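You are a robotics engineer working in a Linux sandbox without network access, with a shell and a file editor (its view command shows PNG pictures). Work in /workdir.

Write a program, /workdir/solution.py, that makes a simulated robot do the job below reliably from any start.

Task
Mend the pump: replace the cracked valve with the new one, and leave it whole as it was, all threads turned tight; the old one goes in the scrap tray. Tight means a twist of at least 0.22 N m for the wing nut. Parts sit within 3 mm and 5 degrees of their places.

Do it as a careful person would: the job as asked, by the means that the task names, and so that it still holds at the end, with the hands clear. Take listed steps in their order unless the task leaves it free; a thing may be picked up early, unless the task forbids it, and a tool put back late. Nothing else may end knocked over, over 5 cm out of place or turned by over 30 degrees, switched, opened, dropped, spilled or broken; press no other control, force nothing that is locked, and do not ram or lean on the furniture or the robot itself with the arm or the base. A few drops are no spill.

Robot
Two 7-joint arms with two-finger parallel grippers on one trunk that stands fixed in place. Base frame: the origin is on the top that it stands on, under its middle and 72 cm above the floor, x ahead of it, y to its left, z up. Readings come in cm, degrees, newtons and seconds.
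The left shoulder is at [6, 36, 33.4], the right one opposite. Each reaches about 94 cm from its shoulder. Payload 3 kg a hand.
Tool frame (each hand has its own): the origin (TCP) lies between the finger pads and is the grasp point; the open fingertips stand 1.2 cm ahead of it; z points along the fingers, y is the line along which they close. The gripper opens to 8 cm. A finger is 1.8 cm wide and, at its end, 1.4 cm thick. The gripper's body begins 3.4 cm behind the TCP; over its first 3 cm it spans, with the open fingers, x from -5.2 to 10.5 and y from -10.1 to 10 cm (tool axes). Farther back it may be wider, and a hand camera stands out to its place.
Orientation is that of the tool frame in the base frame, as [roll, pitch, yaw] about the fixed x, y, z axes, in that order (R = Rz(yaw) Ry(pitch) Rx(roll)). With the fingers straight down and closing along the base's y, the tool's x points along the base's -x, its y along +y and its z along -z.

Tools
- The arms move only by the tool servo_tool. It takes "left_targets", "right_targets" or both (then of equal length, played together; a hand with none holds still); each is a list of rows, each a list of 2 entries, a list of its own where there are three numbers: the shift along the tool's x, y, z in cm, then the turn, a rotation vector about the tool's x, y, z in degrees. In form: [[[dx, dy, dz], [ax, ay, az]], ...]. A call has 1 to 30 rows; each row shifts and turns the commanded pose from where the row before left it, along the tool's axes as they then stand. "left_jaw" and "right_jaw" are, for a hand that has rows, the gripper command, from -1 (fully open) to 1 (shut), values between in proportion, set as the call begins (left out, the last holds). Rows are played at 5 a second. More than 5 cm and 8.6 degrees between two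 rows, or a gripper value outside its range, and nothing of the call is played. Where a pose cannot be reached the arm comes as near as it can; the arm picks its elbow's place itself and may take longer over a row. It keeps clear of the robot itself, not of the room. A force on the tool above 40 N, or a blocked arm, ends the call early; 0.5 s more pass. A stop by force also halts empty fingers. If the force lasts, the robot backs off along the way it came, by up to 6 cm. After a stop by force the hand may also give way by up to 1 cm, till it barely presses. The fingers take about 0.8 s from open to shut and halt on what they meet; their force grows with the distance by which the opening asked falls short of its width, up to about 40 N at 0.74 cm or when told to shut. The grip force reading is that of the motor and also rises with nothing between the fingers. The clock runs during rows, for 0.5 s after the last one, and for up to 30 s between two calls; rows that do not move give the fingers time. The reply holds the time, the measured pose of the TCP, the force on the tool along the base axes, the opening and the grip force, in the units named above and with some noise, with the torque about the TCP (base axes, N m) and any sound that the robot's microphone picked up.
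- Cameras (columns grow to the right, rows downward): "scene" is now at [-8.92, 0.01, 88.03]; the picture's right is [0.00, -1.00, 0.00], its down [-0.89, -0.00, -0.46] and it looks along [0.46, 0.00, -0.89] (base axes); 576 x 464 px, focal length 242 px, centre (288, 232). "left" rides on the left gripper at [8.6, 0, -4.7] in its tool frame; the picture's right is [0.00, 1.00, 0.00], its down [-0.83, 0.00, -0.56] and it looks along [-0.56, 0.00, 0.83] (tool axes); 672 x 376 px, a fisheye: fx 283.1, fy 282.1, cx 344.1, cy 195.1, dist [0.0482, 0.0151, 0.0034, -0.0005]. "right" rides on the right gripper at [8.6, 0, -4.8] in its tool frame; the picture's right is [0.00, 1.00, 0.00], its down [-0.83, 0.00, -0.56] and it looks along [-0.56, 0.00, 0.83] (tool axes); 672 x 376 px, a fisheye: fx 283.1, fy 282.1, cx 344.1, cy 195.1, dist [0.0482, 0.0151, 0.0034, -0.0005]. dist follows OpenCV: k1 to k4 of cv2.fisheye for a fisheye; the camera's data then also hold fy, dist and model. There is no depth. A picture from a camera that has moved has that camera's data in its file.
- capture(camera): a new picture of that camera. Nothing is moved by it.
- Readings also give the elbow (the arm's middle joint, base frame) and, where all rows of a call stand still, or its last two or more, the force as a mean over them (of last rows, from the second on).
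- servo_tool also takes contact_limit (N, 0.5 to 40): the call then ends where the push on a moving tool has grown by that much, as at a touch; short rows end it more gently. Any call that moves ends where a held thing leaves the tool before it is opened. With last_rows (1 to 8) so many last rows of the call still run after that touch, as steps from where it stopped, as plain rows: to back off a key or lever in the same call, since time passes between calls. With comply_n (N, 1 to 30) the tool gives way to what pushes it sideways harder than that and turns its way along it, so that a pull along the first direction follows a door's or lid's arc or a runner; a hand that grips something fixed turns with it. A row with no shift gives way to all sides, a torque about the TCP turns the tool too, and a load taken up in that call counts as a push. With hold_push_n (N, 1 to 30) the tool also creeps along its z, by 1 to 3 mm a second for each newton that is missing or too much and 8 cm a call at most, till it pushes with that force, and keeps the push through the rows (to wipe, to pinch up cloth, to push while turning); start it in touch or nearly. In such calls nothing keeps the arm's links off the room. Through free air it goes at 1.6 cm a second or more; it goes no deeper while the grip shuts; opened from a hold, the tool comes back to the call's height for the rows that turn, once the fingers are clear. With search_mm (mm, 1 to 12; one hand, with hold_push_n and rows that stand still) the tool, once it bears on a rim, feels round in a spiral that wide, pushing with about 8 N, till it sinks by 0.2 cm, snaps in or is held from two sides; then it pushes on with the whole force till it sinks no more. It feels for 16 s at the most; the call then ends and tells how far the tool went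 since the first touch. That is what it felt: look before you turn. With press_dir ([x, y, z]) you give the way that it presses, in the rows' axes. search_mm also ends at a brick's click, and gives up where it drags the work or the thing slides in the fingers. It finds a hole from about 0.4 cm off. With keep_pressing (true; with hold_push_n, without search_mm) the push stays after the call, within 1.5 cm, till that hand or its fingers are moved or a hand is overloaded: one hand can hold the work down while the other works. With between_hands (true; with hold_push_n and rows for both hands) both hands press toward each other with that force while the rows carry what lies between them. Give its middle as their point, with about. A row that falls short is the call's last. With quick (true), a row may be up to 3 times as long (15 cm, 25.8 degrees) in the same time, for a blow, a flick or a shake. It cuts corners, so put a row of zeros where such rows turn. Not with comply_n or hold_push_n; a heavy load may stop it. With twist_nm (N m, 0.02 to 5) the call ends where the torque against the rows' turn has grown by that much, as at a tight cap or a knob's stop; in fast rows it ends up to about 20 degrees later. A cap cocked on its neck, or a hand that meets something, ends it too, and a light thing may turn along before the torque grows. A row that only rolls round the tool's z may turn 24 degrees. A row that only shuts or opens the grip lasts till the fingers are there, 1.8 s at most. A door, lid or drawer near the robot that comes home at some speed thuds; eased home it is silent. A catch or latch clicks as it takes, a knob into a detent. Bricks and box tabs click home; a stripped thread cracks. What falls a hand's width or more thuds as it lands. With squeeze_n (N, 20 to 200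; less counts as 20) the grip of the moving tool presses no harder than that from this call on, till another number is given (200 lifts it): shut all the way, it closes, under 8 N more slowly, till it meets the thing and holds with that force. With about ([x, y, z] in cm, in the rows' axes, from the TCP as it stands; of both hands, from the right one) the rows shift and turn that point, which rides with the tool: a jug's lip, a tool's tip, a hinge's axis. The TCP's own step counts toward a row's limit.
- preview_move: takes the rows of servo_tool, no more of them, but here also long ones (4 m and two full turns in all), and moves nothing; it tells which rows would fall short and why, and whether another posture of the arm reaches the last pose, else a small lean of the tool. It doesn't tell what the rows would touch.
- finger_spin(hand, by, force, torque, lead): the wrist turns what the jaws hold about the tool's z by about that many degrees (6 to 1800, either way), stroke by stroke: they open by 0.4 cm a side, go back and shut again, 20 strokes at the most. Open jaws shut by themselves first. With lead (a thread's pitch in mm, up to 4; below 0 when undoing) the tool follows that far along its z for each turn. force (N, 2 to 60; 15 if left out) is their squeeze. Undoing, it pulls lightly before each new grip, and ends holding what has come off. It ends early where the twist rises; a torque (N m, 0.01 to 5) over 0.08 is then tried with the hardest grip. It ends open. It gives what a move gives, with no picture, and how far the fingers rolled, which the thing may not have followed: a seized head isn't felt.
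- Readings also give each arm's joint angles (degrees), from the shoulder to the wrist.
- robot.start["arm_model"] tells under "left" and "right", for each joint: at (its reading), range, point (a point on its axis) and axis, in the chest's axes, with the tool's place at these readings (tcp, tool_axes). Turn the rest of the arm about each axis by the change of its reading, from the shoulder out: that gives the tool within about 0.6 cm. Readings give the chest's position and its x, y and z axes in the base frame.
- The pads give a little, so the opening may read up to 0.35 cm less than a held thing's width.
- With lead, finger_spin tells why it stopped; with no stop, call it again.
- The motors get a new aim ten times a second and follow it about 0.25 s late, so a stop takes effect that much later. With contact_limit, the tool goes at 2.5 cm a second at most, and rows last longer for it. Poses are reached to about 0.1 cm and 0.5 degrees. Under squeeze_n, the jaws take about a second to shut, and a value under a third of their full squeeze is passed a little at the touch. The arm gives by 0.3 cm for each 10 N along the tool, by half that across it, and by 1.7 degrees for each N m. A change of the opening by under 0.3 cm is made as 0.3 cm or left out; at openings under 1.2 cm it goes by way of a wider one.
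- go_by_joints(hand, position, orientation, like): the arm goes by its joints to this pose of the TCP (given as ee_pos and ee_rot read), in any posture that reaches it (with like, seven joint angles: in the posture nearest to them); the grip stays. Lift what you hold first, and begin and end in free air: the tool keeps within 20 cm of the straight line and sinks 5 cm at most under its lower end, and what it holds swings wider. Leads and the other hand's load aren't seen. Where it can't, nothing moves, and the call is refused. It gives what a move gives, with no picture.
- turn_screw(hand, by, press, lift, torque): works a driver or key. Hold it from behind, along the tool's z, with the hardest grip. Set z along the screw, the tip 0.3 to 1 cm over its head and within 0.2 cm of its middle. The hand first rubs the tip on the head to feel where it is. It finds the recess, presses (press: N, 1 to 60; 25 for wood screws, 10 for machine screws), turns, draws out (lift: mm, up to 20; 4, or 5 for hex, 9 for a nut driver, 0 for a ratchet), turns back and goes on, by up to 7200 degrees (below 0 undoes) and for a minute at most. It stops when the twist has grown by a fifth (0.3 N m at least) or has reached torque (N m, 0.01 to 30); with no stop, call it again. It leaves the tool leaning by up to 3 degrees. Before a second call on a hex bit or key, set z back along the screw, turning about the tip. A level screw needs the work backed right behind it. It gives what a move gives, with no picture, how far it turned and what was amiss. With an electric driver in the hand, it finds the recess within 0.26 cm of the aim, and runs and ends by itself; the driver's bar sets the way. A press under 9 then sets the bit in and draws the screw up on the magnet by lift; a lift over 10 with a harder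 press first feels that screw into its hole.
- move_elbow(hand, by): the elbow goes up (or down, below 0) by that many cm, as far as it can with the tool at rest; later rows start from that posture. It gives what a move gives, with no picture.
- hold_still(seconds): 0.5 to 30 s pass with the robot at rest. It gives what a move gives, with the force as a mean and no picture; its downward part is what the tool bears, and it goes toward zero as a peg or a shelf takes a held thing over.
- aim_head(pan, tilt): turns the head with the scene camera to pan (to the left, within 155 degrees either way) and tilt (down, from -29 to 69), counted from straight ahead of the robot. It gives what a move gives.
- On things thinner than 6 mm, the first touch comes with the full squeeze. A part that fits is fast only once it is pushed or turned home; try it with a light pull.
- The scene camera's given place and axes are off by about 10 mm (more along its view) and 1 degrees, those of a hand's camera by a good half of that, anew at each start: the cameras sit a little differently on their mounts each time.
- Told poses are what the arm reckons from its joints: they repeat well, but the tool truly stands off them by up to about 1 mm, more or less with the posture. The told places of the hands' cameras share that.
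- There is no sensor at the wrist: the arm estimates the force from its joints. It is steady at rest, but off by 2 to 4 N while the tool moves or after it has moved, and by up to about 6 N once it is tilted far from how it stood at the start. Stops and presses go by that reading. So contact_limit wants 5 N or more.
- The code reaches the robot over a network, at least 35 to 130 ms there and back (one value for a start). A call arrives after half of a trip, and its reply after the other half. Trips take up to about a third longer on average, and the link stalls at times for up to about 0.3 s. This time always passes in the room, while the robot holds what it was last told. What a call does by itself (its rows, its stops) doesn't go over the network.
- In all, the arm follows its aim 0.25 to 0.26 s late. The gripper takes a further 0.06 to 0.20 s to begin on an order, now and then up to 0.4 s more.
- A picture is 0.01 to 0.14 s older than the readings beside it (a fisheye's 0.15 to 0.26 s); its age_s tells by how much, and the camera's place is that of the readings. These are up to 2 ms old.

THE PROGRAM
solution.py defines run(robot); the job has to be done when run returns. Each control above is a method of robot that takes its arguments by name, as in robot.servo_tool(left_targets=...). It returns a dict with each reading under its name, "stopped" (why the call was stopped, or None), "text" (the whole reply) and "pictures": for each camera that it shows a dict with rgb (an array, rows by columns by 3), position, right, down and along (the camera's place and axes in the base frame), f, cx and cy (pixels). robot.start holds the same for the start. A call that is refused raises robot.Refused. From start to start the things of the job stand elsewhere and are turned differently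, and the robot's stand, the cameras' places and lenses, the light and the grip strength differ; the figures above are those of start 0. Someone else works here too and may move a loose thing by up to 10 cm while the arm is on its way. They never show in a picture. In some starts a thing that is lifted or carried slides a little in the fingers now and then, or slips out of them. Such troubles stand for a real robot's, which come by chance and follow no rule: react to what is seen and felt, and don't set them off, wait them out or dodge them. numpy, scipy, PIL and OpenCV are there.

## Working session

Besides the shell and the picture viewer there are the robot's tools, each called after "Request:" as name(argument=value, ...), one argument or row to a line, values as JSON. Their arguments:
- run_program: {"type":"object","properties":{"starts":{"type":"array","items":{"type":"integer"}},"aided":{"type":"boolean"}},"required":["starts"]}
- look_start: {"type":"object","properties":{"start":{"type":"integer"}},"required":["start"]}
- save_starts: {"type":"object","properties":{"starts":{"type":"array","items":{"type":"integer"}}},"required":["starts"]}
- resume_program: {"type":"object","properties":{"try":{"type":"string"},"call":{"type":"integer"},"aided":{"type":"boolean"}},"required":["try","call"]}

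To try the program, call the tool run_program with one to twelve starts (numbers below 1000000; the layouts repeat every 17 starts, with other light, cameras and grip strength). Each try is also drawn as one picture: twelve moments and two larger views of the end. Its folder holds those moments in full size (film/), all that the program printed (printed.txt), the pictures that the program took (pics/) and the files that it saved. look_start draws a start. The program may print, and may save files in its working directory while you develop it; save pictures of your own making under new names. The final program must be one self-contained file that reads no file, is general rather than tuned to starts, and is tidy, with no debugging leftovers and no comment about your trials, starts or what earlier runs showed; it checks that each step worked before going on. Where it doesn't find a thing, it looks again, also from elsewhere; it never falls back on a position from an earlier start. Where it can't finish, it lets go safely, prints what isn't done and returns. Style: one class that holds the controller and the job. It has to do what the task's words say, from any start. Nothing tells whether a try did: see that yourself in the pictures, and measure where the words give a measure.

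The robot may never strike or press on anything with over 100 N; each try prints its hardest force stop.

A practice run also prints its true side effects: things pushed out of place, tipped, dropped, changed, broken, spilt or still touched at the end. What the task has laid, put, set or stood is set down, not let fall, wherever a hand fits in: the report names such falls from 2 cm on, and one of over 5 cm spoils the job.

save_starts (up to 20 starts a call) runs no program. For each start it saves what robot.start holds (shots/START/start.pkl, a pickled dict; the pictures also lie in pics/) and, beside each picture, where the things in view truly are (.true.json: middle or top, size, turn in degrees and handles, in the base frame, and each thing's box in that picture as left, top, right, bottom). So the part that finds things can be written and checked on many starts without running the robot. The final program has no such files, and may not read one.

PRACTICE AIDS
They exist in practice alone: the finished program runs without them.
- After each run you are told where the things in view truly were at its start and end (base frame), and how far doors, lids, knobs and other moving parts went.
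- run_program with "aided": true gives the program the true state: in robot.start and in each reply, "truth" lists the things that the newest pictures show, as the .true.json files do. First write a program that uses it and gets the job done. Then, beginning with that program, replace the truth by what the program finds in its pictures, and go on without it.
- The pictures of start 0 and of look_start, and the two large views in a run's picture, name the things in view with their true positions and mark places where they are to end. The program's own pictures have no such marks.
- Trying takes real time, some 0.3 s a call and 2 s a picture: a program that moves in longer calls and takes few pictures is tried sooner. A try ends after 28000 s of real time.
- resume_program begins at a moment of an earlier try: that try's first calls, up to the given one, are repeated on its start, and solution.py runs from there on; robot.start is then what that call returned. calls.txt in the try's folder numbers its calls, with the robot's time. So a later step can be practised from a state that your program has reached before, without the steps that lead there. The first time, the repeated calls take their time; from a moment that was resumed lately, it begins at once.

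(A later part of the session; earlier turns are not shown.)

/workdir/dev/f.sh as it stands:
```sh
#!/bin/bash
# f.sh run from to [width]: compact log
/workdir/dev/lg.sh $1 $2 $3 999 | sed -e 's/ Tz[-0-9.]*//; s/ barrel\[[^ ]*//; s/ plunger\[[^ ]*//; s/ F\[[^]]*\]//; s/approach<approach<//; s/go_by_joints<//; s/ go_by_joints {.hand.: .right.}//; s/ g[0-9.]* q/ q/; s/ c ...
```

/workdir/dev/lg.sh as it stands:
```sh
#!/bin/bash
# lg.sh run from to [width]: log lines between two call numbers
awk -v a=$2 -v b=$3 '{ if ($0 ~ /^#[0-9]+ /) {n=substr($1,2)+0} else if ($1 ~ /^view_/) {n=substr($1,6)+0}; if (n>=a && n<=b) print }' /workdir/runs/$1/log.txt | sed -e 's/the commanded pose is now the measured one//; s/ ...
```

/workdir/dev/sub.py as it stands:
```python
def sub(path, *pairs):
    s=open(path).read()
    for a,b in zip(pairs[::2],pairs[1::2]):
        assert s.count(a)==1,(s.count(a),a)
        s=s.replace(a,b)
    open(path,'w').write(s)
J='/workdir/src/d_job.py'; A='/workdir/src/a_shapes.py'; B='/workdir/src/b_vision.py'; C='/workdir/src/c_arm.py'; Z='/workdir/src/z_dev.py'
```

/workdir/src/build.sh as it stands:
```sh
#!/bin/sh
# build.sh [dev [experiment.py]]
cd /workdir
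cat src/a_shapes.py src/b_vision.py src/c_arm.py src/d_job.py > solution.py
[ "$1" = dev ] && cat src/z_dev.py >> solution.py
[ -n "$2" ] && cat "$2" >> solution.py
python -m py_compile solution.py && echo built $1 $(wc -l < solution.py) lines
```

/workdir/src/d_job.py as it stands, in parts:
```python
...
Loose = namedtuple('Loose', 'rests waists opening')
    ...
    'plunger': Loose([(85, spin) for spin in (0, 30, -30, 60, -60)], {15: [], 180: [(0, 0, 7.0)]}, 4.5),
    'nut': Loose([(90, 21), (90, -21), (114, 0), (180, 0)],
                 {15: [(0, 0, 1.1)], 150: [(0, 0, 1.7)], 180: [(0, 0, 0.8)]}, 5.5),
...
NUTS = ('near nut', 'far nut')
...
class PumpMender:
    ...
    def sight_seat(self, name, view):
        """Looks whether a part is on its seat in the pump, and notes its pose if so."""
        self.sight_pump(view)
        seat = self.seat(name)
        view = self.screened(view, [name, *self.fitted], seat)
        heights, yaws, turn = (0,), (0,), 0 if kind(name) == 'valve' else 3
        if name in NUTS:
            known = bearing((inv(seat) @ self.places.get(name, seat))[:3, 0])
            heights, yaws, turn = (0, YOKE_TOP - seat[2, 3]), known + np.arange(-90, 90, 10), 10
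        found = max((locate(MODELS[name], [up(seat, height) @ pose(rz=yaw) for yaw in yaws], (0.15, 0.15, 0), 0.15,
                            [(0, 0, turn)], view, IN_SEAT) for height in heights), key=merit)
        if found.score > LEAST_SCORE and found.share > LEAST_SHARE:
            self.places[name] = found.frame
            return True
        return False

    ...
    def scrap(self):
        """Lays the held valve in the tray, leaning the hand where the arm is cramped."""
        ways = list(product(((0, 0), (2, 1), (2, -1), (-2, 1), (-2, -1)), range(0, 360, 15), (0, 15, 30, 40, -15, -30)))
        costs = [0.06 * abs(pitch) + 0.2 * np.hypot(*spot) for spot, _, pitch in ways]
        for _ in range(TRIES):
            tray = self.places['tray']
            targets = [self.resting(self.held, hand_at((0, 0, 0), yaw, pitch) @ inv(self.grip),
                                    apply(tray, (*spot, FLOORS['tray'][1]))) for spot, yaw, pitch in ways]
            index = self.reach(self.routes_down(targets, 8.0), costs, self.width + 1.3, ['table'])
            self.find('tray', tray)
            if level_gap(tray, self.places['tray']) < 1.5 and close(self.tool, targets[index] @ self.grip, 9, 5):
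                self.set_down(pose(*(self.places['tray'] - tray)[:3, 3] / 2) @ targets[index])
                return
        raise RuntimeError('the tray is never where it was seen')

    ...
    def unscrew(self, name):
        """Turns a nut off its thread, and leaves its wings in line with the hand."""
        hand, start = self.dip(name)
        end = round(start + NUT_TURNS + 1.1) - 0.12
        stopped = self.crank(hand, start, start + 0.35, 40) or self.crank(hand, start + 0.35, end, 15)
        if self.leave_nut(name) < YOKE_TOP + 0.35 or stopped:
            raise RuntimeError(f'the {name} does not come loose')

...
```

```bash
cd /workdir; cat dev/mock.py; cat dev/mockfall.py; nproc
```

```text
"""kinematic mock: checks planning only"""
import sys,json,pickle,time,traceback,inspect
exec(''.join(open(f'/workdir/src/{n}.py').read() for n in ('a_shapes','b_vision','c_arm','d_job')))
np.set_printoptions(precision=1,suppress=True,linewidth=200)
def things(i):
    d={}
    for t in json.load(open(f'/workdir/shots/{i}/pics/000_scene.true.json'))['things']: d.setdefault(t['name'],t)
    return d
class Robot:
    class Refused(Exception): pass
    def __init__(s,i):
        s.start=pickle.load(open(f'/workdir/shots/{i}/start.pkl','rb')); s.q={h:np.array(s.start[h+'_joint angles']) for h in ('left','right')}; s.w={'left':8,'right':8}; s.t=0; s.lim=np.array(s.start['arm_model']['right']['range']); s.next_w=0; s.tz=0
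    def out(s,stopped=None):
        o={'stopped':stopped,'text':''}
        for h in s.q:
            T=sided(h,link_frames(s.q[h])[8])
            o.update({h+'_ee_pos':T[:3,3],h+'_ee_rot':Rotation.from_matrix(T[:3,:3]).as_euler('xyz',degrees=True),h+'_joint angles':s.q[h],h+'_grip_width':s.w[h],h+'_contact_force':[0,0,0],h+'_ft_torque':[0,0,s.tz],h+'_finger_force':0})
        return o
    def servo_tool(s,**k):
        h='left' if 'left_targets' in k else 'right'; rows=k[h+'_targets']; jaw=k.get(h+'_jaw')
        T=sided(h,link_frames(s.q[h])[8]); assert len(rows)<=30
        for a,b in rows:
            assert np.linalg.norm(a)<=5 and np.linalg.norm(b)<=8.6,(a,b)
            T=T@pose(*a,*b); s.q[h]=follow(s.q[h][None],sided(h,T)[None],s.lim,4)[0][0]; s.t+=.2
        s.t+=.6; s.tz+=.1
        if jaw is not None: s.w[h]=max(4*(1-jaw),s.next_w if jaw==1 else 0); s.tz=0
        return s.out()
    def preview_move(s,**k): return {'text':'ok'}
    def hold_still(s,**k): s.t+=.5; return s.out()
    def go_by_joints(s,hand,position,orientation,like):
        s.q[hand]=np.array(like); s.nj=getattr(s,'nj',0)+1; assert np.linalg.norm(sided(hand,link_frames(like)[8])[:3,3]-position)<.5
        s.t+=3; return s.out()
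class M(PumpMender):
    def __init__(s,i):
        super().__init__(Robot(i)); s.d=things(i); s.i=i; s.log=[]; s.rng=np.random.default_rng(i); s.asides=0; s.high={}
    def look(s,camera='right'): return None
    def survey(s):
        d=s.d; s.place_pump(pose(*d['pump plunger']['centre'][:2],0,rz=90)); s.park_left_arm()
        for n in NUTS: s.places[n]=up(s.places[n],-.72)
        for yaw in (70,160,115):
            above=s.places['foot'][:3,3]
            s.reach([[hand_at(above+(0,0,34),yaw+turn)@pose(x=back)] for back in(4,8,12) for turn in(0,-15,15)],0.5*np.arange(9),8.0)
        s.places['leaflet']=pose(*d['leaflet']['centre'][:2],0,rz=d['leaflet']['yaw']+180); s.places['new valve']=pose(*d['new valve']['centre'][:2],rz=d['new valve']['yaw']+180); s.places['tray']=pose(*d['scrap']['top'][:2],0,rz=d['scrap']['yaw'])
        s.bare=lattice((14,27,0),1)+(38,-17,0); s.wall=s.places['foot'][0,3]+47.5
    def sight_pump(s,v): pass
    def sight_load(s,v): pass
    def sight_seat(s,name,v):
        if name in s.released: s.places[name]=s.released[name]
        return True
    def crank(s,hand,start,end,*a,**k):
        r=super().crank(hand,start,end,*a,**k); n=min(NUTS,key=lambda n:np.linalg.norm((s.seat(n)-hand)[:2,3]))
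        s.places[n]=pose(*s.seat(n)[:2,3],19.62 if end>start else 18.9,rz=heading(hand)+360*end+np.sign(end-start)*(35+s.rng.uniform(-15,15))); return r
    def sight(s,name,*a):
        if name in s.released:
            T=s.released[name]; t=tilt_of(T); c=apply(T,s.skins[name].mean(0))*(1,1,0); ax=bearing(T[:3,2])+90
            if t<{'nut':38,'valve':75}.get(kind(name),8): s.places[name]=s.resting(name,pose(rz=bearing(T[:3,0])),c); s.upset.discard(name)
            else: r=min(LOOSE[kind(name)].rests,key=lambda r:abs(r[0]-t)); s.places[name]=s.resting(name,pose(rz=ax)@pose(rx=r[0])@pose(rz=r[1]),c)
        return True
    def travel(s,poses,**k):
        if s.held: s.high[s.held]=max(s.high.get(s.held,0),round(np.max(poses,0)[2,3]))
        super().travel(poses,**k)
    def take(s,name,goal,*a):
        s.robot.next_w=PARTS[name].width; g=super().take(name,goal,*a); s.robot.next_w=0; return g
    def put_aside(s): s.asides+=1; super().put_aside()
    def approach(s,routes,costs,opening,touching=(),**k):
        t=time.time(); who=[f.function for f in inspect.stack(0)[1:4] if f.function!='reach'][0]
        i=super().approach(routes,costs,opening,touching,**k)
        if i is None: s.log.append(f'   {who:10s} {str(s.held):9s} NONE best room {s.rooms_along(routes,opening,touching).max():.1f}')
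        else:
            g=min(routes[i],key=lambda T:round(T[2,3],2)); r=s.rehearse(s.joints[None],[routes[i]],opening,touching).min()
            s.log.append(f'   {who:10s} {str(s.held):9s} {g[:3,3]} yaw {heading(g)%360:.0f}->{heading(routes[i][-1])%360:.0f} lean {twist(inv(hand_at((0,0,0),heading(g)))@g)[3:5]} room {r:.1f} q {s.joints.round()} t {s.robot.t:.0f} cpu {time.time()-t:.1f}')
            s.q3=max(getattr(s,'q3',0),abs(s.joints[2])); s.worst=min(getattr(s,'worst',9),r)
        if '-v' in sys.argv: print(s.log.pop(),flush=True)
        return i
def one(i):
    m=M(i)
    try:
        for w,f in m.steps(): f()
        return f"{i} ok {round(m.robot.t)} worst {m.worst:.1f} reposes {getattr(m.robot,'nj',0)} qmax3 {m.q3:.0f} asides {m.asides} none {[l.split()[0] for l in m.log if 'NONE' in l]} high {list(m.high.values())} cpu {time.process_time():.0f}"
    except RuntimeError as e: return f"{i} FAIL {e} {[f.name for f in traceback.extract_tb(e.__traceback__)][2:]}\n"+'\n'.join(m.log[-2:])
if __name__=='__main__':
    from multiprocessing import Pool
    ids=[int(a) for a in sys.argv[1:] if a!='-v']
    for r in (Pool(2,maxtasksperchild=1).map(one,ids,1) if len(ids)>1 else map(one,ids)): print(r)
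"""mockfall.py part n: planning of the recovery from random rests"""
import sys
exec(open('/workdir/dev/mock.py').read().split("def one(i)")[0])
ORDER=['plunger','near nut','far nut','barrel','old valve']
def one(a):
    name,k=a; rng=np.random.default_rng(k); m=M(k%17); m.survey(); m.log=[]
    for n in ORDER[:ORDER.index(name)+1] if name in ORDER else ORDER:
        m.fitted.remove(n); m.places[n]=pose(*PARTS[n].aside,0)@pose(x=-4*(n=='near nut'),y=-7*(n=='near nut'))
    if name=='new valve': m.places['old valve']=m.places['tray']
    rest=LOOSE[kind(name)].rests[k%len(LOOSE[kind(name)].rests)]; m.places.pop(name); tree=m.surface()
    while True:
        spot=(*(m.places['foot'][:2,3]+rng.uniform((0,-30),(32,8))),0); T=m.resting(name,pose(rz=rng.uniform(0,360))@pose(rx=rest[0])@pose(rz=rest[1]),spot); P=apply(T,m.skins[name])
        if tree.query(P)[0].min()>.5 and MAST_SURFACE.query(P)[0].min()>.5 and m.floor(np.array(spot))==0: break
    m.places[name]=T; m.upset.add(name); m.slipped.add(name); m.trail=[m.tool]; t0=m.robot.t; seq=[]
    let_go=m.let_go
    def lg(w): seq.append(f'{tilt_of(m.tool@inv(m.grip)):.0f}'); let_go(w)
    m.let_go=lg
    head=f'{name} {k} rest {rest} at {np.round(spot[:2]-m.places["foot"][:2,3])} top {bearing(T[:3,2]):.0f}'
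    try:
        m.bring(name,m.stands_aside,m.put_aside); return f'ok {head} {seq} {m.robot.t-t0:.0f}s'
    except RuntimeError as e: return f'FAIL {head} {seq} {e} | '+' | '.join(l.split('NONE')[1] for l in m.log if 'NONE' in l)[:80]
if __name__=='__main__':
    from multiprocessing import Pool
    ks=range(int(sys.argv[2])) if len(sys.argv)==3 else [int(x) for x in sys.argv[2:] if x!='-v']
    for r in Pool(2,maxtasksperchild=1).map(one,[(sys.argv[1].replace('_',' '),k) for k in ks],1): print(r)
2
```

```bash
cd /workdir; grep -n "^===\|^RESULT\|^!!!" runs/023_start142/log.txt | cut -c1-170 | head -30; dev/f.sh 023_start142 108 150 190 | head -60
```

```text
1:=== find the things (snap_0) t=0.0 cpu=1
25:RESULT find the things ok 0 22
26:=== take out the plunger (snap_18) t=21.6 cpu=6
50:RESULT take out the plunger ok 0 36
51:=== take out the near nut (snap_41) t=57.3 cpu=7
92:!!!  RuntimeError('the near nut slipped (test)') ['bring:1420', 'put_aside:1224', 'reach:834', 'approach:1560', 'approach:824', 'travel:1594']
95:=== take out the near nut (snap_76) t=121.1 cpu=11
124:RESULT take out the near nut ok 1 89
125:=== take out the far nut (snap_98) t=146.1 cpu=16
161:!!!  RuntimeError('the far nut slipped out of the fingers') ['bring:1420', 'put_aside:1224', 'reach:834', 'approach:1560', 'approach:824', 'travel:1592', 'play:666', 
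164:=== take out the far nut (snap_129) t=200.3 cpu=20
189:!!!  RuntimeError('the far nut does not come loose') ['bring:1415', 'unscrew:1352']
191:=== take out the far nut (snap_145) t=219.3 cpu=21
212:!!!  RuntimeError('the far nut does not come loose') ['bring:1415', 'unscrew:1352']
214:=== take out the far nut (snap_159) t=236.3 cpu=22
235:!!!  RuntimeError('the far nut does not come loose') ['bring:1415', 'unscrew:1352']
238:=== take out the far nut (snap_174) t=254.0 cpu=24
259:!!!  RuntimeError('the far nut does not come loose') ['bring:1415', 'unscrew:1352']
260:RESULT take out the far nut FAILED 1 124
264:RESULT let go ok 0 4
#108 167.4 crank<unscrew<bring 30 p[13.55,19.8,21.6] r[-180.0,10.0,-79.8] w0.0 q[ 67 8 15 130 2 32 -20] 
#109 174.0 crank<unscrew<bring 30 p[13.36,19.76,21.58] r[-180.0,10.0,-79.8] w0.0 q[ 69 8 13 130 3 32 -20] 
#110 180.6 crank<unscrew<bring 30 p[13.22,19.76,21.56] r[-180.0,10.0,-79.8] w0.0 q[ 71 8 11 131 3 32 -20] 
#111 182.2 crank<unscrew<bring 5 p[13.61,23.96,21.59] r[-179.9,9.9,-79.8] w0.0 q[ 71 14 11 122 0 35 -18] 
#112 183.4 leave_nut<unscrew<bring 3 p[13.57,24.02,25.53] r[-179.9,9.9,-79.8] w0.0 q[ 71 10 12 120 1 40 -19] 
#113 184.6 set_jaws<leave_nut<unscrew 1 {jaw0.2} p[13.59,24.03,25.53] r[-179.9,10.0,-79.8] w3.2 q[ 71 11 12 120 1 40 -19] 
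 view_115 right new[19.5,-2.3,1.1]/-11/0 nut[12.0,21.4,20.8]/84/0 nut[34.0,0.0,1.2]/79/0 cra[12.0,15.0,6.1]/-90/0
 pump [11.98 14.98 0. -0. -0. 90.09] 
 locate nut span (0.15,0.15,0) -> [11.9 21.42 19.6 0.05 0.02 84.43] score 0.42 share 0.85
 locate nut span (0.15,0.15,0) -> [11.67 21.83 18.92 -0.04 -0.03 81.69] score 0.41 share 0.61
 seat far nut [ 0.04 0.06 -0.02 0.05 -0.01 -5.65]
#117 189.0 reach 10 {jaw0.2} p[11.94,21.42,25.16] r[179.9,0.0,-80.4] w3.2 q[ 69 10 15 118 -3 52 -13] 
 reach [11.91 21.42 21.1 ] yaw 99 lean [-0.04 -0.02] room 1.6 of 18
 view_120 right new[19.5,-2.3,1.1]/-11/0 nut[12.0,21.4,20.8]/84/0 nut[34.0,0.0,1.2]/79/0 cra[12.0,15.0,6.1]/-90/0
 pump [11.97 14.97 0. -0. -0. 90.08] 
 locate nut span (0.15,0.15,0) -> [11.92 21.4 19.63 0. 0.01 83.72] score 0.50 share 0.82
 locate nut span (0.15,0.15,0) -> [11.85 21.74 18.89 -0.01 0.02 83.43] score 0.36 share 0.50
 seat far nut [ 0.03 0.04 0.01 0.01 0. -6.36]
#121 191.3 move<take<pull_out 1 p[11.9,21.4,24.1] r[-179.7,-0.1,-81.5] w3.2 q[ 74 11 10 119 -3 50 -12] 
#122 193.2 take<pull_out<bring 3 {lim12} p[11.94,21.4,21.11] r[179.8,0.0,-81.5] w3.2 q[ 74 14 11 120 -3 47 -12] 
#123 194.4 take<pull_out<bring 1 {jaw1.0} p[11.97,21.41,21.16] r[179.8,0.0,-81.0] w1.59 q[ 74 14 11 120 -3 47 -13] 
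#124 195.6 pull_out<bring<go 3 {lim8} p[11.95,21.38,22.18] r[179.8,0.0,-81.0] w1.59 q[ 74 13 11 120 -3 48 -13] 
#125 196.6 move<pull_out<bring 2 p[11.98,21.38,25.15] r[179.8,0.0,-81.0] w1.15 q[ 73 10 11 118 -2 52 -13] 
#127 198.4 reach 7 p[11.98,21.39,25.19] r[179.8,0.0,-81.0] w0.0 q[ 73 10 11 118 -2 52 -13] STOP stopped in row 1 : the held thing left the tool; stopped in row 1 (right hand): the held thing
!!! RuntimeError('the far nut slipped out of the fingers') ['bring:1420','put_aside:1224','reach:834','approach:1560','approach:824','travel:1592','play:666','call:647']
#128 199.2 back_off<<module> 1 p[11.98,21.39,25.2] r[179.8,0.0,-81.0] w0.0 q[ 73 10 11 118 -2 52 -13] 
#129 200.3 raise_elbow<back_off p[12.03,21.39,25.21] r[179.8,0.1,-81.0] w0.0 q[ 83 10 1 118 0 52 -15] 
=== take out the far nut (snap_129) t=200.3 cpu=20
 view_131 right new[19.5,-2.3,1.1]/-11/0 nut[12.0,21.4,20.8]/95/0 nut[34.0,0.0,1.2]/79/0 cra[12.0,15.0,6.1]/-90/0
 pump [11.98 14.97 0. -0. -0. 90.02] 
 locate nut span (0.15,0.15,0) -> [11.97 21.39 19.63 -0.02 -0.04 96.51] score 0.49 share 0.88
 locate nut span (0.15,0.15,0) -> [ 12.06 21.48 18.91 -0.02 0. 100.38] score 0.28 share 0.57
 seat far nut [ 0.02 0. 0.01 -0.03 -0.01 6.49]
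#133 205.0 reach 7 {jaw0.2} p[11.97,21.32,25.68] r[180.0,9.9,-79.9] w3.2 q[ 81 6 3 126 4 39 -19] 
 reach [ 9.6 22.81 21.64] yaw 100 lean [ 0. -10.] room 1.4 of 216
 view_136 right new[19.5,-2.3,1.1]/-11/0 nut[12.0,21.4,20.8]/95/0 nut[34.0,0.0,1.2]/79/0 cra[12.0,15.0,6.1]/-90/0
 pump [11.99 14.96 0. -0. -0. 90.07] 
 locate nut span (0.15,0.15,0) -> [11.99 21.37 19.64 0.05 -0.01 97.18] score 0.53 share 0.90
 locate nut span (0.15,0.15,0) -> [11.93 21.79 18.9 -0.01 -0.03 96.98] score 0.33 share 0.61
 seat far nut [ 0.01 -0.01 0.01 0.03 -0.03 7.11]
#137 207.8 set_jaws<dip<unscrew 1 {jaw1.0} p[11.96,21.3,25.68] r[180.0,9.9,-79.9] w0.0 q[ 81 6 3 126 4 39 -19] 
#138 208.8 move<settle<dip 2 p[9.42,20.87,25.63] r[-179.9,9.9,-80.0] w0.0 q[ 82 5 4 127 3 38 -16] 
#139 210.9 move<dip<unscrew 4 {lim10} p[9.3,20.93,21.65] r[180.0,9.9,-79.9] w0.0 q[ 82 9 4 129 3 33 -16] 
#140 214.6 crank<unscrew<bring 15 p[10.81,18.9,21.65] r[180.0,10.2,-78.5] w0.0 q[ 80 6 5 133 5 32 -21] STOP stopped in row 14 : the force on the tool passed its limit at 45 N (the readings a
#141 215.8 leave_nut<unscrew<bring 3 p[10.88,18.81,25.67] r[-180.0,10.2,-78.7] w0.0 q[ 79 2 6 131 5 37 -20] stops so far: 1,the hardest at 45 N
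#142 217.0 set_jaws<leave_nut<unscrew 1 {jaw0.2} p[10.86,18.82,25.66] r[-180.0,10.2,-78.7] w3.2 q[ 79 2 6 131 5 37 -20] stops so far: 1,the hardest at 45 N
#143 hold_still stops so far: 1,the hardest at 45 N
 view_144 right new[19.5,-2.3,1.1]/-11/0 nut[12.0,21.4,20.8]/96/0 nut[34.0,0.0,1.2]/79/0
 pump [11.97 14.95 0. -0. -0. 90.09] 
 locate nut span (0.15,0.15,0) -> [11.94 21.39 19.64 -0.07 0. 94.21] score 0.53 share 0.91
 locate nut span (0.15,0.15,0) -> [11.92 21.8 18.92 -0.05 -0.05 94.27] score 0.32 share 0.61
 seat far nut [ 0.03 0.02 0.01 -0.04 0.05 4.13]
!!! RuntimeError('the far nut does not come loose') ['bring:1415','unscrew:1352']
#145 219.3 back_off<<module> 1 p[10.86,18.82,25.66] r[-180.0,10.2,-78.7] w3.2 q[ 79 2 6 131 5 37 -20] stops so far: 1,the hardest at 45 N
=== take out the far nut (snap_145) t=219.3 cpu=21
#147 221.9 reach 6 {jaw0.2} p[11.98,21.33,25.65] r[-180.0,10.0,-80.0] w3.2 q[ 77 6 7 126 3 39 -19] stops so far: 1,the hardest at 45 N
 reach [ 9.58 22.79 21.64] yaw 100 lean [ 0. -10.] room 1.4 of 216
#149 hold_still stops so far: 1,the hardest at 45 N
 view_150 right new[19.5,-2.3,1.1]/-11/0 nut[12.0,21.4,20.8]/96/0 nut[34.0,0.0,1.2]/79/0 cra[12.0,15.0,6.1]/-90/0
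 pump [11.98 14.96 0. -0. -0. 90.09] 
```

```bash
cd /workdir; cp src/d_job.py dev/d_job_v5.py; python - <<'E'
exec(open('dev/sub.py').read())
sub(J,
"range(0, 360, 15), (0, 15, 30, 40, -15, -30)))","range(0, 360, 10),\n                            (0, 15, 30, 38, 45, 50, -15, -30)))",
"                if name in NUTS:\n                    self.unscrew(name)","                if name in NUTS and name not in self.slipped:\n                    self.unscrew(name)",
"'nut': Loose([(90, 21), (90, -21), (114, 0), (180, 0)],","'nut': Loose([(90, 0), (90, 21), (90, -21), (114, 0), (180, 0)],")
E
src/build.sh dev; echo /workdir/runs/023_start142/snap_129.pkl > dev/resume.txt
```

```text
built dev 1581 lines
```

Request:
resume_program(
  try="runs/023_start142",
  call=129,
  aided=true,
)

```text
start 142: the program ran to its end; ended at 1346 s after 610 calls; force stops 0; side effects: gp plunger on the floor; picture: runs/024_start142/film.png
truly, at the start (base frame, cm): new valve middle [19.5, -2.3, 1.1], turned -11.0 degrees; pump barrel middle [8.9, 15.0, 12.6], turned -90.0 degrees; pump plunger middle [12.0, 15.0, 17.9], turned -90.0 degrees; wing nut middle [12.0, 21.4, 20.1], turned -90.0 degrees; wing nut middle [12.0, 8.6, 20.1], turned -90.0 degrees; scrap top [4.0, -21.0, 0.4], turned 0.0 degrees; leaflet middle [29.4, 45.8, 13.3], turned -90.0 degrees
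truly, at the end (base frame, cm): new valve middle [12.0, 14.9, 6.1], turned -87.0 degrees; pump barrel middle [9.0, 15.0, 12.7], turned -91.0 degrees; pump plunger middle [28.2, -49.2, -69.2], turned -119.0 degrees; wing nut middle [12.0, 21.4, 20.1], turned -46.0 degrees; wing nut middle [12.0, 8.6, 20.1], turned 83.0 degrees; cracked valve middle [3.6, -21.5, 1.5], turned -150.0 degrees; scrap top [4.0, -21.0, 0.4], turned 0.0 degrees
Trying to put in the near nut: the near nut slipped out of the fingers
Trying to put in the plunger: the plunger slipped out of the fingers
Trying to put in the plunger: cannot find the plunger
Trying to put in the plunger: cannot find the plunger
Trying to put in the plunger: cannot find the plunger
Trying to put in the plunger: cannot find the plunger
Not done: put in the plunger, clear the hand
```

```bash
cd /workdir; grep -n "^===\|^!!!" runs/024_start142/log.txt | cut -c1-150 | head -30; n=$(grep -n "plunger slipped" runs/024_start142/log.txt | head -1 | cut -d: -f1); sed -n "$((n-22)),$((n+12))p" runs/024_start142/log.txt | cut -c1-230
```

```text
1:=== take out the far nut (snap_129) t=200.3 cpu=1
73:=== take out the barrel (snap_184) t=276.7 cpu=7
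98:=== scrap the old valve (snap_207) t=311.4 cpu=12
132:=== put in the new valve (snap_238) t=362.4 cpu=16
176:=== put in the barrel (snap_273) t=409.1 cpu=23
221:=== put in the far nut (snap_309) t=455.6 cpu=28
269:=== run the far nut down (snap_341) t=493.1 cpu=37
292:=== put in the near nut (snap_358) t=553.1 cpu=38
303:!!!  RuntimeError('the near nut slipped out of the fingers') ['bring:1421', 'insert:1272', 'approach:1561', 'approach:824', 'travel:675', 'play:66
305:=== put in the near nut (snap_370) t=568.6 cpu=40
354:=== run the near nut down (snap_404) t=605.9 cpu=48
376:=== tighten the near nut (snap_420) t=661.2 cpu=49
438:=== tighten the far nut (snap_471) t=720.2 cpu=52
463:=== tighten the near nut (snap_490) t=742.3 cpu=53
489:=== put in the plunger (snap_510) t=763.8 cpu=54
504:!!!  RuntimeError('the plunger slipped out of the fingers') ['bring:1421', 'insert:1272', 'approach:1561', 'approach:824', 'travel:675', 'play:666
506:=== put in the plunger (snap_526) t=784.2 cpu=56
628:!!!  RuntimeError('cannot find the plunger') ['bring:1411', 'trace:1023', 'find:1006']
631:=== put in the plunger (snap_573) t=914.8 cpu=134
755:!!!  RuntimeError('cannot find the plunger') ['bring:1411', 'trace:1023', 'find:1006']
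758:=== put in the plunger (snap_628) t=1056.9 cpu=212
876:!!!  RuntimeError('cannot find the plunger') ['bring:1411', 'trace:1023', 'find:1006']
879:=== put in the plunger (snap_683) t=1200.9 cpu=291
1009:!!!  RuntimeError('cannot find the plunger') ['bring:1411', 'trace:1023', 'find:1006']
#507 761.7 set_jaws<tighten<go 1 {'right_jaw': 0.2} p[11.99, 8.56, 20.38] r[179.8, 0.2, -132.1] F[-1.5, 1.4, 2.3] Tz0.12 w3.22 g0.0 q[ 74  -5   8 146   1  39  34]  
#508 762.7 move<rise<tighten 2  p[11.98, 8.52, 24.36] r[179.8, 0.2, -132.6] F[0.0, 1.0, 0.9] Tz-0.06 w3.22 g0.1 q[ 74 -10   8 144   2  46  33]  
   view_510 right new[12.0,14.9,6.1]/-87/0 barrel[9.0,15.0,12.7]/-91/0 plunger[38.1,-42.0,8.1]/-100/0 nut[12.0,21.4,20.1]/-46/0 nut[12.0,8.6,20.1]/83/0 cra[3.6,-21.5,1.5]/-150/0 scrap[4.0,-21.0,0.4]/0/0 tray[4.0,-21.0,1.1]/0/0
      pump [12.   14.94  0.    0.01  0.01 89.28] 
      locate nut span (0.15, 0.15, 0) -> [  11.7     8.23   19.61   -0.01   -0.02 -102.59] score 0.33 share 0.40 cpu 0.1
      locate nut span (0.15, 0.15, 0) -> [ 11.99   8.59  18.9    0.04  -0.06 -98.34] score 0.49 share 0.77 cpu 0.1
      seat near nut [  0.05  -0.06  -0.73   0.01   0.11 172.38]
=== put in the plunger (snap_510) t=763.8 cpu=54
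#512 770.1 approach<approach<pick 22 {'right_jaw': -0.12} p[37.79, -42.11, 21.09] r[180.0, -0.2, -100.0] F[-1.4, 1.3, 1.2] Tz0.12 w4.51 g0.0 q[ 30 -38 -46 165 -36  50 -64]  
#513 771.4 go_by_joints<raise_elbow<approach go_by_joints {'hand': 'right'} p[37.82, -42.09, 21.08] r[180.0, -0.2, -100.0] F[-1.1, 0.5, 1.1] Tz0.15 w4.51 g0.1 q[ 17 -33 -32 166 -24  45 -73]  
#514 772.6 go_by_joints<raise_elbow<approach go_by_joints {'hand': 'right'} p[37.8, -42.09, 21.11] r[180.0, -0.2, -100.0] F[-0.9, 0.8, 0.8] Tz0.12 w4.51 g0.1 q[  3 -30 -16 167 -12  42 -82]  
#515 773.9 go_by_joints<raise_elbow<approach go_by_joints {'hand': 'right'} p[37.81, -42.1, 21.1] r[180.0, -0.1, -100.0] F[-0.6, 1.3, 0.2] Tz0.11 w4.51 g0.1 q[-11 -29   0 167   0  42 -91]  
      reach [ 38.02 -42.01  14.9 ] yaw 80 lean [-0.  0.] room 1.3 of 43 cpu 0.5
   view_518 right new[12.0,14.9,6.1]/-87/0 barrel[9.0,15.0,12.7]/-91/0 plunger[38.1,-42.0,8.1]/-100/0 nut[12.0,21.4,20.1]/-46/0 nut[12.0,8.6,20.1]/83/0 cra[3.6,-21.5,1.5]/-150/0 scrap[4.0,-21.0,0.4]/0/0 tray[4.0,-21.0,1.1]/0/0
      locate ? span (2, 2, 0) -> [ 38.01 -42.05   8.36   0.04  -0.04  79.92] score 0.50 share 0.88 cpu 0.5
      sight plunger [ 38.04 -42.02   0.  ] yaw 80 tilt 0 
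#519 776.6 move<settle<take 1  p[37.99, -41.98, 21.08] r[180.0, -0.2, -100.0] F[0.0, 2.0, -0.1] Tz0.06 w4.51 g0.1 q[-11 -28   0 167   0  42 -91]  
#520 777.6 move<take<pick 2  p[38.06, -41.99, 17.9] r[179.9, 0.3, -100.0] F[-0.1, 0.3, 0.2] Tz0.14 w4.51 g0.0 q[-10 -23   0 168   0  34 -91]  
#521 779.4 take<pick<bring 4 {'contact_limit': 12} p[38.09, -42.1, 14.92] r[179.9, -0.2, -100.0] F[-1.8, -0.6, 0.5] Tz0.31 w4.51 g0.1 q[-11 -16   0 169   0  27 -90]  
#522 780.6 take<pick<bring 1 {'right_jaw': 1.0} p[38.09, -42.1, 14.92] r[-180.0, -0.2, -100.0] F[-2.0, -0.7, 0.6] Tz0.3 w1.7 g29.9 q[-11 -16   0 169   0  27 -90]  
#523 781.6 move<rise<pick 2  p[37.98, -42.07, 17.96] r[179.9, -0.2, -100.0] F[-0.9, -0.3, -1.5] Tz-0.01 w1.7 g29.9 q[-11 -23   0 168   0  34 -90]  
#525 783.4 approach<approach<insert 28  p[37.97, -42.15, 30.71] r[-179.9, -0.2, -100.0] F[-1.4, -0.3, 0.1] Tz0.02 w0.0 g23.7 q[-11 -40   0 159   0  61 -91] STOP stopped in row 4 (right hand): the held thing left the tool; the comm
!!!  RuntimeError('the plunger slipped out of the fingers') ['bring:1421', 'insert:1272', 'approach:1561', 'approach:824', 'travel:675', 'play:666', 'call:647']
#526 784.2 back_off<<module><_run_code 1  p[37.99, -42.14, 30.71] r[179.9, -0.2, -100.0] F[-1.3, -0.4, 0.0] Tz0.01 w0.0 g23.4 q[-11 -40   0 159   0  61 -91]  heard: thud, thud
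=== put in the plunger (snap_526) t=784.2 cpu=56
   view_528 right new[12.0,14.9,6.1]/-87/0 barrel[9.0,15.0,12.7]/-91/0 plunger[29.1,-47.7,-69.2]/-119/85 nut[12.0,21.4,20.1]/-46/0 nut[12.0,8.6,20.1]/83/0 cra[3.6,-21.5,1.5]/-150/0 scrap[4.0,-21.0,0.4]/0/0
      locate ? span (13, 13, 0) -> [ 51.5  -54.16   8.36   0.6    0.58  90.14] score 0.05 share 0.39 cpu 0.6
      locate ? span (13, 13, 0) -> [ 50.17 -54.89   2.88  80.66  27.51  29.88] score 0.08 share 0.31 cpu 0.5
      locate ? span (13, 13, 0) -> [ 41.09 -48.42   2.87  39.7  -81.   -54.25] score 0.06 share 0.27 cpu 0.5
      locate ? span (13, 13, 0) -> [ 48.77 -54.08   2.88  84.41 -47.59 -94.95] score 0.06 share 0.36 cpu 0.5
      locate ? span (13, 13, 0) -> [ 49.81 -55.19   2.83  84.1  -34.44  60.06] score 0.13 share 0.32 cpu 0.5
      locate ? span (13, 13, 0) -> [ 49.54 -55.41   2.89  70.41  50.12 -39.39] score 0.15 share 0.40 cpu 0.5
      sight plunger NONE upset
#530 790.5 approach<approach<outlooks 6 {'right_jaw': 1.0} p[36.58, -49.97, 21.95] r[-179.8, 0.2, -100.0] F[-0.7, 0.1, 1.7] Tz0.19 w0.0 g23.4 q[ -17  -28   -9  165   -6   43 -100]  
      reach [ 36.62 -49.96  22.  ] yaw 80 lean [-0. -0.] room 4.0 of 9 cpu 0.2
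```

View /workdir/runs/024_start142/film.png

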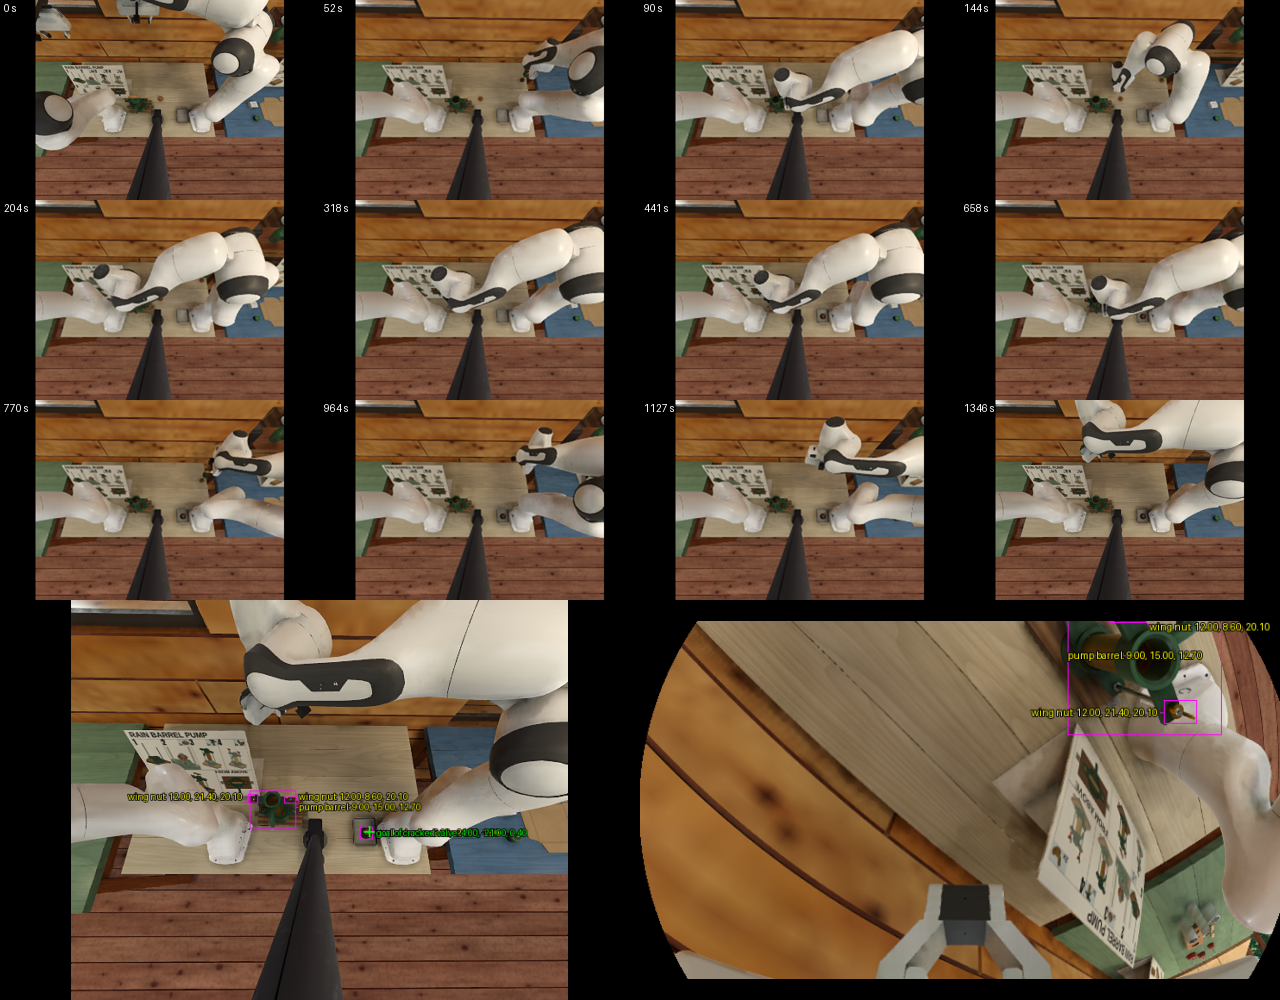

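```bash
cd /workdir; for f in runs/0{19,20,21,22,23,24}_*/log.txt; do grep -B1 "slipped out of" $f | grep "^#" | sed -e 's/ r\[.*w\([0-9.]*\) g.*\] / w\1 /' -e 's/the commanded.*//; s/; stopped in.*//' | cut -c1-150 | sed "s|^|$(echo $f | cut -c6-17) |"; grep "slipped out of" $f | cut -c20-45 | tr '\n' ' '; done 2>/dev/null | grep -v '^$' | head -50
```

```text
019_start102 #135 197.5 move<pull_out<bring 8  p[16.97, 9.98, 28.93] w1.89 STOP stopped in row 5 (right hand): the held thing left the tool; 
019_start102 #324 446.8 approach<approach<outlooks 21  p[35.4, -20.45, 24.61] w0.0 STOP stopped in row 13 (right hand): the held thing left the tool; 
the barrel slipped out of  the old valve slipped out  019_start110 #75 110.9 approach<approach<reach 13  p[32.19, 1.22, 25.19] w0.0 STOP stopped in row 8 (right hand): the held thing left the tool; 
019_start110 #95 129.9 approach<approach<reach 6  p[33.92, -0.02, 6.82] w0.0 STOP stopped in row 6 (right hand): the held thing left the tool; 
019_start110 #128 183.7 approach<approach<reach 14  p[37.01, 7.99, 17.76] w0.0 STOP stopped in row 11 (right hand): the held thing left the tool; 
the near nut slipped out o the near nut slipped out o the far nut slipped out of 019_start115 #77 120.3 approach<approach<reach 12  p[31.48, 3.09, 25.04] w0.0 STOP stopped in row 6 (right hand): the held thing left the tool; 
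the near nut slipped out o 022_start125 #104 168.2 approach<approach<reach 16  p[33.5, 11.88, 12.81] w0.0 STOP stopped in row 6 (right hand): the held thing left the tool; 
022_start125 #189 295.7 set_down<put_aside<bring 4 {'contact_limit': 6} p[34.24, 0.56, 3.35] w0.0 STOP stopped in row 1 (right hand): the held thing left the tool;
the near nut slipped out o the near nut slipped out o 022_start130 #100 150.8 move<rise<pick 2  p[26.32, -9.62, 4.82] w0.0 STOP stopped in row 2 (right hand): the held thing left the tool; 
the near nut slipped out o 023_start132 #220 351.4 approach<approach<reach 16  p[49.2, -18.78, 17.41] w3.23 STOP stopped in row 5 (right hand): the held thing left the tool; 
the barrel slipped out of  023_start139 #188 286.1 approach<approach<reach 2  p[43.1, -15.73, 13.12] w2.23 STOP stopped in row 2 (right hand): the force on the tool passed its limit at 42 N 
the barrel slipped out of  023_start142 #127 198.4 approach<approach<reach 7  p[11.98, 21.39, 25.19] w0.0 STOP stopped in row 1 (right hand): the held thing left the tool; 
the far nut slipped out of 024_start142 #369 567.8 approach<approach<insert 14  p[26.09, 4.45, 25.27] w0.0 STOP stopped in row 9 (right hand): the held thing left the tool; 
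024_start142 #525 783.4 approach<approach<insert 28  p[37.97, -42.15, 30.71] w0.0 STOP stopped in row 4 (right hand): the held thing left the tool; 
the near nut slipped out o the plunger slipped out of 
```

```bash
cd /workdir; for r in 132 133 134 136 138 139 143; do echo "-- $r"; grep "^RESULT.*FAILED\|^!!!\|^DROP" runs/023_start$r/log.txt | grep -v "(test)" | sed "s/RuntimeError//; s/\['.*//" | cut -c1-110 | uniq -c | tail -7; done
```

```text
-- 132
      1 DROP barrel [45.16 -5.81  9.73  0.05  0.33 82.98]
      1 !!!  ('the barrel slipped out of the fingers') 
      1 DROP old valve [29.08 10.6  22.03 -4.49  7.13 74.78]
      1 DROP new valve [  23.32    2.26    4.45   18.76   43.33 -137.75]
      1 DROP barrel [41.97 -0.   22.45 -0.33  0.03 84.61]
      5 !!!  ('the hand cannot get at the far nut') 
      1 RESULT put in the far nut FAILED 0 645
-- 133
      1 DROP near nut [33.88 -0.06 23.57  0.09 -0.33 79.81]
      1 DROP far nut [26.07 10.3  23.47  0.24 -0.02 81.53]
      4 !!!  ('the hand cannot get at the far nut') 
      1 RESULT take out the far nut FAILED 1 414
-- 134
      1 DROP plunger [38.83 -3.04 22.4  -0.18 -0.62 86.03]
      3 !!!  ('the hand cannot get at the plunger') 
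      1 !!!  Refused('it found no way there; nothing moved') 
      1 RESULT take out the plunger FAILED 1 221
      1 RESULT let go FAILED 0 5
-- 136
      1 DROP old valve [42.99 -5.48 22.08 -4.03 13.1  36.91]
      1 DROP new valve [30.04 -0.87  3.74 -0.09 -0.06 72.2 ]
      1 DROP barrel [23.9   7.41 22.48  0.23  0.21 88.47]
      4 !!!  ('cannot find the barrel') 
      1 RESULT put in the barrel FAILED 1 544
-- 138
      1 DROP old valve [20.76  7.85 19.6  -5.48  7.05 81.28]
      4 !!!  ('the hand cannot get at the old valve') 
      1 RESULT scrap the old valve FAILED 1 204
      1 RESULT let go FAILED 0 88
-- 139
      1 DROP barrel [24.72  9.14 17.72  0.35  0.19 86.93]
      1 !!!  ('the hand did not get where it should (stopped in row 18 (right hand): the force on the tool passed its 
      1 !!!  ('the barrel slipped out of the fingers') 
      1 !!!  ('the hand did not get where it should (stopped in row 25 (right hand): the force on the tool passed its 
      1 !!!  ('the hand did not get where it should (stopped in row 6 (right hand): the force on the tool passed its l
      1 RESULT take out the barrel FAILED 1 102
      1 RESULT let go FAILED 0 26
-- 143
      1 DROP near nut [33.85 -0.07 23.64  0.27 -0.03 79.95]
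      1 DROP far nut [35.94  8.02 19.63  0.38  0.08 80.3 ]
      1 DROP old valve [27.97 -2.89 13.69 -9.45  4.   62.74]
      1 DROP new valve [34.83 12.   22.09 -0.2  -0.36 37.43]
      1 DROP barrel [35.81 -1.84 22.45  0.15  0.43 84.3 ]
      4 !!!  ('cannot find the barrel') 
      1 RESULT put in the barrel FAILED 1 534
```

```bash
cd /workdir; for r in 132:far 133:far 134:plunger 138:old; do s=${r%%:*}; k=${r##*:}; echo "-- $s"; grep -B9 "cannot get at" runs/023_start$s/log.txt | grep "view_\|sight $k\|NONE of" | sed -e 's/ barrel\[[^ ]*//; s/ scrap.*//' | cut -c1-200 | tail -4; done
```

```text
-- 132
   view_692 right new[17.0,20.0,6.1]/-91/0 plunger[36.2,-25.1,8.1]/-142/0 nut[59.5,-10.9,0.8]/-48/90 nut[33.9,0.0,1.2]/140/0
      sight far nut [ 58.57 -11.63   0.82] yaw 129 tilt 88 upset
   view_745 right new[17.0,20.0,6.1]/-91/0 plunger[36.2,-25.1,8.1]/-142/0 nut[59.5,-10.9,0.8]/-48/90 nut[33.9,0.0,1.2]/140/0
      sight far nut [ 58.57 -11.68   0.81] yaw 129 tilt 87 upset
-- 133
   view_287 right new[0.3,22.4,1.1]/-159/0 plunger[38.1,-38.1,8.1]/-100/0 nut[36.0,-14.3,0.8]/-23/90 nut[33.9,0.0,1.2]/81/0
      sight far nut [ 35.29 -15.26   0.85] yaw 146 tilt 90 upset
   view_340 right new[0.3,22.4,1.1]/-159/0 plunger[38.1,-38.1,8.1]/-100/0 nut[36.0,-14.3,0.8]/-23/90 nut[33.9,0.0,1.2]/81/0
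      sight far nut [ 35.42 -15.32   0.85] yaw 151 tilt 90 upset
-- 134
      sight plunger [41.88 11.6   2.1 ] yaw 126 tilt 85 upset
      reach NONE of 16 best room -1.6
      sight plunger [41.86 11.63  2.08] yaw 126 tilt 85 upset
      reach NONE of 16 best room -1.6
-- 138
      reach NONE of 1261 best room -1.3
   view_298 right new[19.5,-6.9,1.1]/-126/0 plunger[38.1,-41.1,8.1]/-101/0 nut[34.0,-8.0,1.2]/80/0 nut[34.9,0.3,1.2]/4/0 cra[50.7,-18.5,1.1]/-112/0
      sight old valve [ 50.68 -18.45   0.  ] yaw 1 tilt 0 
      reach NONE of 1261 best room -1.2
```

```bash
cd /workdir; grep -n "view_287" runs/023_start133/log.txt | cut -d: -f1; dev/f.sh 023_start133 262 345 170 | grep -v "locate\|hold_still" | sed 's/ new\[[^ ]*//' | head -50
```

```text
437
 view_262 right nut[36.0,-14.3,0.8]/-23/90 nut[33.9,0.0,1.2]/81/0
 sight far nut NONE upset
 sight far nut NONE upset
#264 408.1 outlooks 10 {jaw-0.37} p[41.9,-10.81,22.0] r[179.9,-0.1,34.4] w5.49 q[ 59 -10 -24 147 -6 42 -175] 
 reach [ 41.98 -10.77 22. ] yaw 214 lean [ 0. -0.] room 4.0 of 9
 view_267 right nut[36.0,-14.3,0.8]/-23/90 nut[33.9,0.0,1.2]/81/0
 sight far nut [ 35.38 -15.29 0.85] yaw 148 tilt 90 upset
#269 423.9 pick 10 {jaw-0.38} p[37.65,-11.49,6.87] r[179.9,25.3,58.4] w5.49 q[ 63 19 -22 139 -1 48 -197] 
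 reach [ 36.36 -13.7 1.49] yaw 238 lean [ 0. -25.] room 0.6 of 192
 view_272 right nut[36.0,-14.3,0.8]/-23/90 nut[33.9,0.0,1.2]/81/0
 sight far nut NONE upset
 sight far nut NONE upset
#274 432.2 outlooks 10 {jaw-0.37} p[42.09,-10.96,22.05] r[179.9,-0.2,33.6] w5.49 q[ 59 -10 -24 147 -6 42 -174] 
 reach [ 42.06 -10.88 22. ] yaw 213 lean [0. 0.] room 4.0 of 9
 view_277 right nut[36.0,-14.3,0.8]/-23/90 nut[33.9,0.0,1.2]/81/0
 sight far nut [ 35.62 -15.61 1.22] yaw 165 tilt 114 upset
#279 447.2 pick 12 {jaw-0.38} p[36.67,-11.42,6.94] r[-179.6,24.7,74.6] w5.49 q[ 66 17 -22 142 -8 44 -204] 
 reach [ 36.08 -13.95 1.49] yaw 255 lean [ 0. -25.] room 0.6 of 192
 view_282 right nut[36.0,-14.3,0.8]/-23/90 nut[33.9,0.0,1.2]/81/0
 sight far nut NONE upset
 sight far nut NONE upset
#284 455.1 outlooks 10 {jaw-0.37} p[40.83,-9.5,21.98] r[180.0,-0.1,49.7] w5.49 q[ 62 -10 -25 147 -6 42 -188] 
 reach [40.84 -9.55 22. ] yaw 229 lean [0. 0.] room 4.0 of 9
 view_287 right nut[36.0,-14.3,0.8]/-23/90 nut[33.9,0.0,1.2]/81/0
 sight far nut [ 35.29 -15.26 0.85] yaw 146 tilt 90 upset
!!! RuntimeError('the hand cannot get at the far nut') ['bring:1418','pick:1187']
#288 466.9 back_off<<module> 1 p[40.83,-9.49,21.96] r[180.0,0.0,49.7] w5.49 q[ 62 -10 -25 147 -6 42 -188] 
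#289 468.1 raise_elbow<back_off p[40.83,-9.5,21.97] r[180.0,0.0,49.7] w5.49 q[ 48 -9 -11 147 -3 42 -190] 
#290 469.2 raise_elbow<back_off p[40.86,-9.54,21.96] r[180.0,0.0,49.7] w5.49 q[ 37 -9 0 147 0 42 -192] 
=== take out the far nut (snap_290) t=469.2 cpu=115
#292 471.6 pick 7 {jaw-0.38} p[37.76,-11.57,6.9] r[179.9,25.2,55.6] w5.49 q[ 38 18 2 138 -10 49 -188] 
 reach [ 36.35 -13.72 1.49] yaw 236 lean [ 0. -25.] room 0.6 of 192
 view_295 right nut[36.0,-14.3,0.8]/-23/90 nut[33.9,0.0,1.2]/81/0
 sight far nut NONE upset
 sight far nut NONE upset
#297 479.7 outlooks 10 {jaw-0.37} p[42.19,-11.25,22.03] r[180.0,-0.2,30.7] w5.49 q[ 34 -9 0 147 0 42 -176] 
 reach [ 42.18 -11.19 22. ] yaw 211 lean [0. 0.] room 4.0 of 9
 view_300 right nut[36.0,-14.3,0.8]/-23/90 nut[33.9,0.0,1.2]/81/0
 sight far nut [ 35.28 -15.53 1.23] yaw 156 tilt 115 upset
#302 493.8 pick 11 {jaw-0.38} p[36.91,-11.65,6.96] r[-179.7,25.1,66.5] w5.49 q[ 39 16 2 141 -15 47 -193] 
 reach [ 35.97 -13.96 1.49] yaw 246 lean [ 0. -25.] room 0.6 of 192
 view_305 right nut[36.0,-14.3,0.8]/-23/90 nut[33.9,0.0,1.2]/81/0
 sight far nut NONE upset
 sight far nut NONE upset
#307 501.2 outlooks 10 {jaw-0.37} p[41.24,-10.23,22.06] r[180.0,-0.1,41.3] w5.49 q[ 36 -9 1 147 0 42 -185] 
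 reach [ 41.3 -10.25 22. ] yaw 221 lean [-0. 0.] room 4.0 of 9
 view_310 right nut[36.0,-14.3,0.8]/-23/90 nut[33.9,0.0,1.2]/81/0
 sight far nut [ 35.57 -15.37 1.2 ] yaw 157 tilt 113 upset
#312 515.0 pick 10 {jaw-0.38} p[37.27,-11.47,6.86] r[-180.0,25.1,66.9] w5.49 q[ 37 17 4 140 -16 47 -192] 
 reach [ 36.24 -13.77 1.49] yaw 247 lean [ 0. -25.] room 0.6 of 192
```

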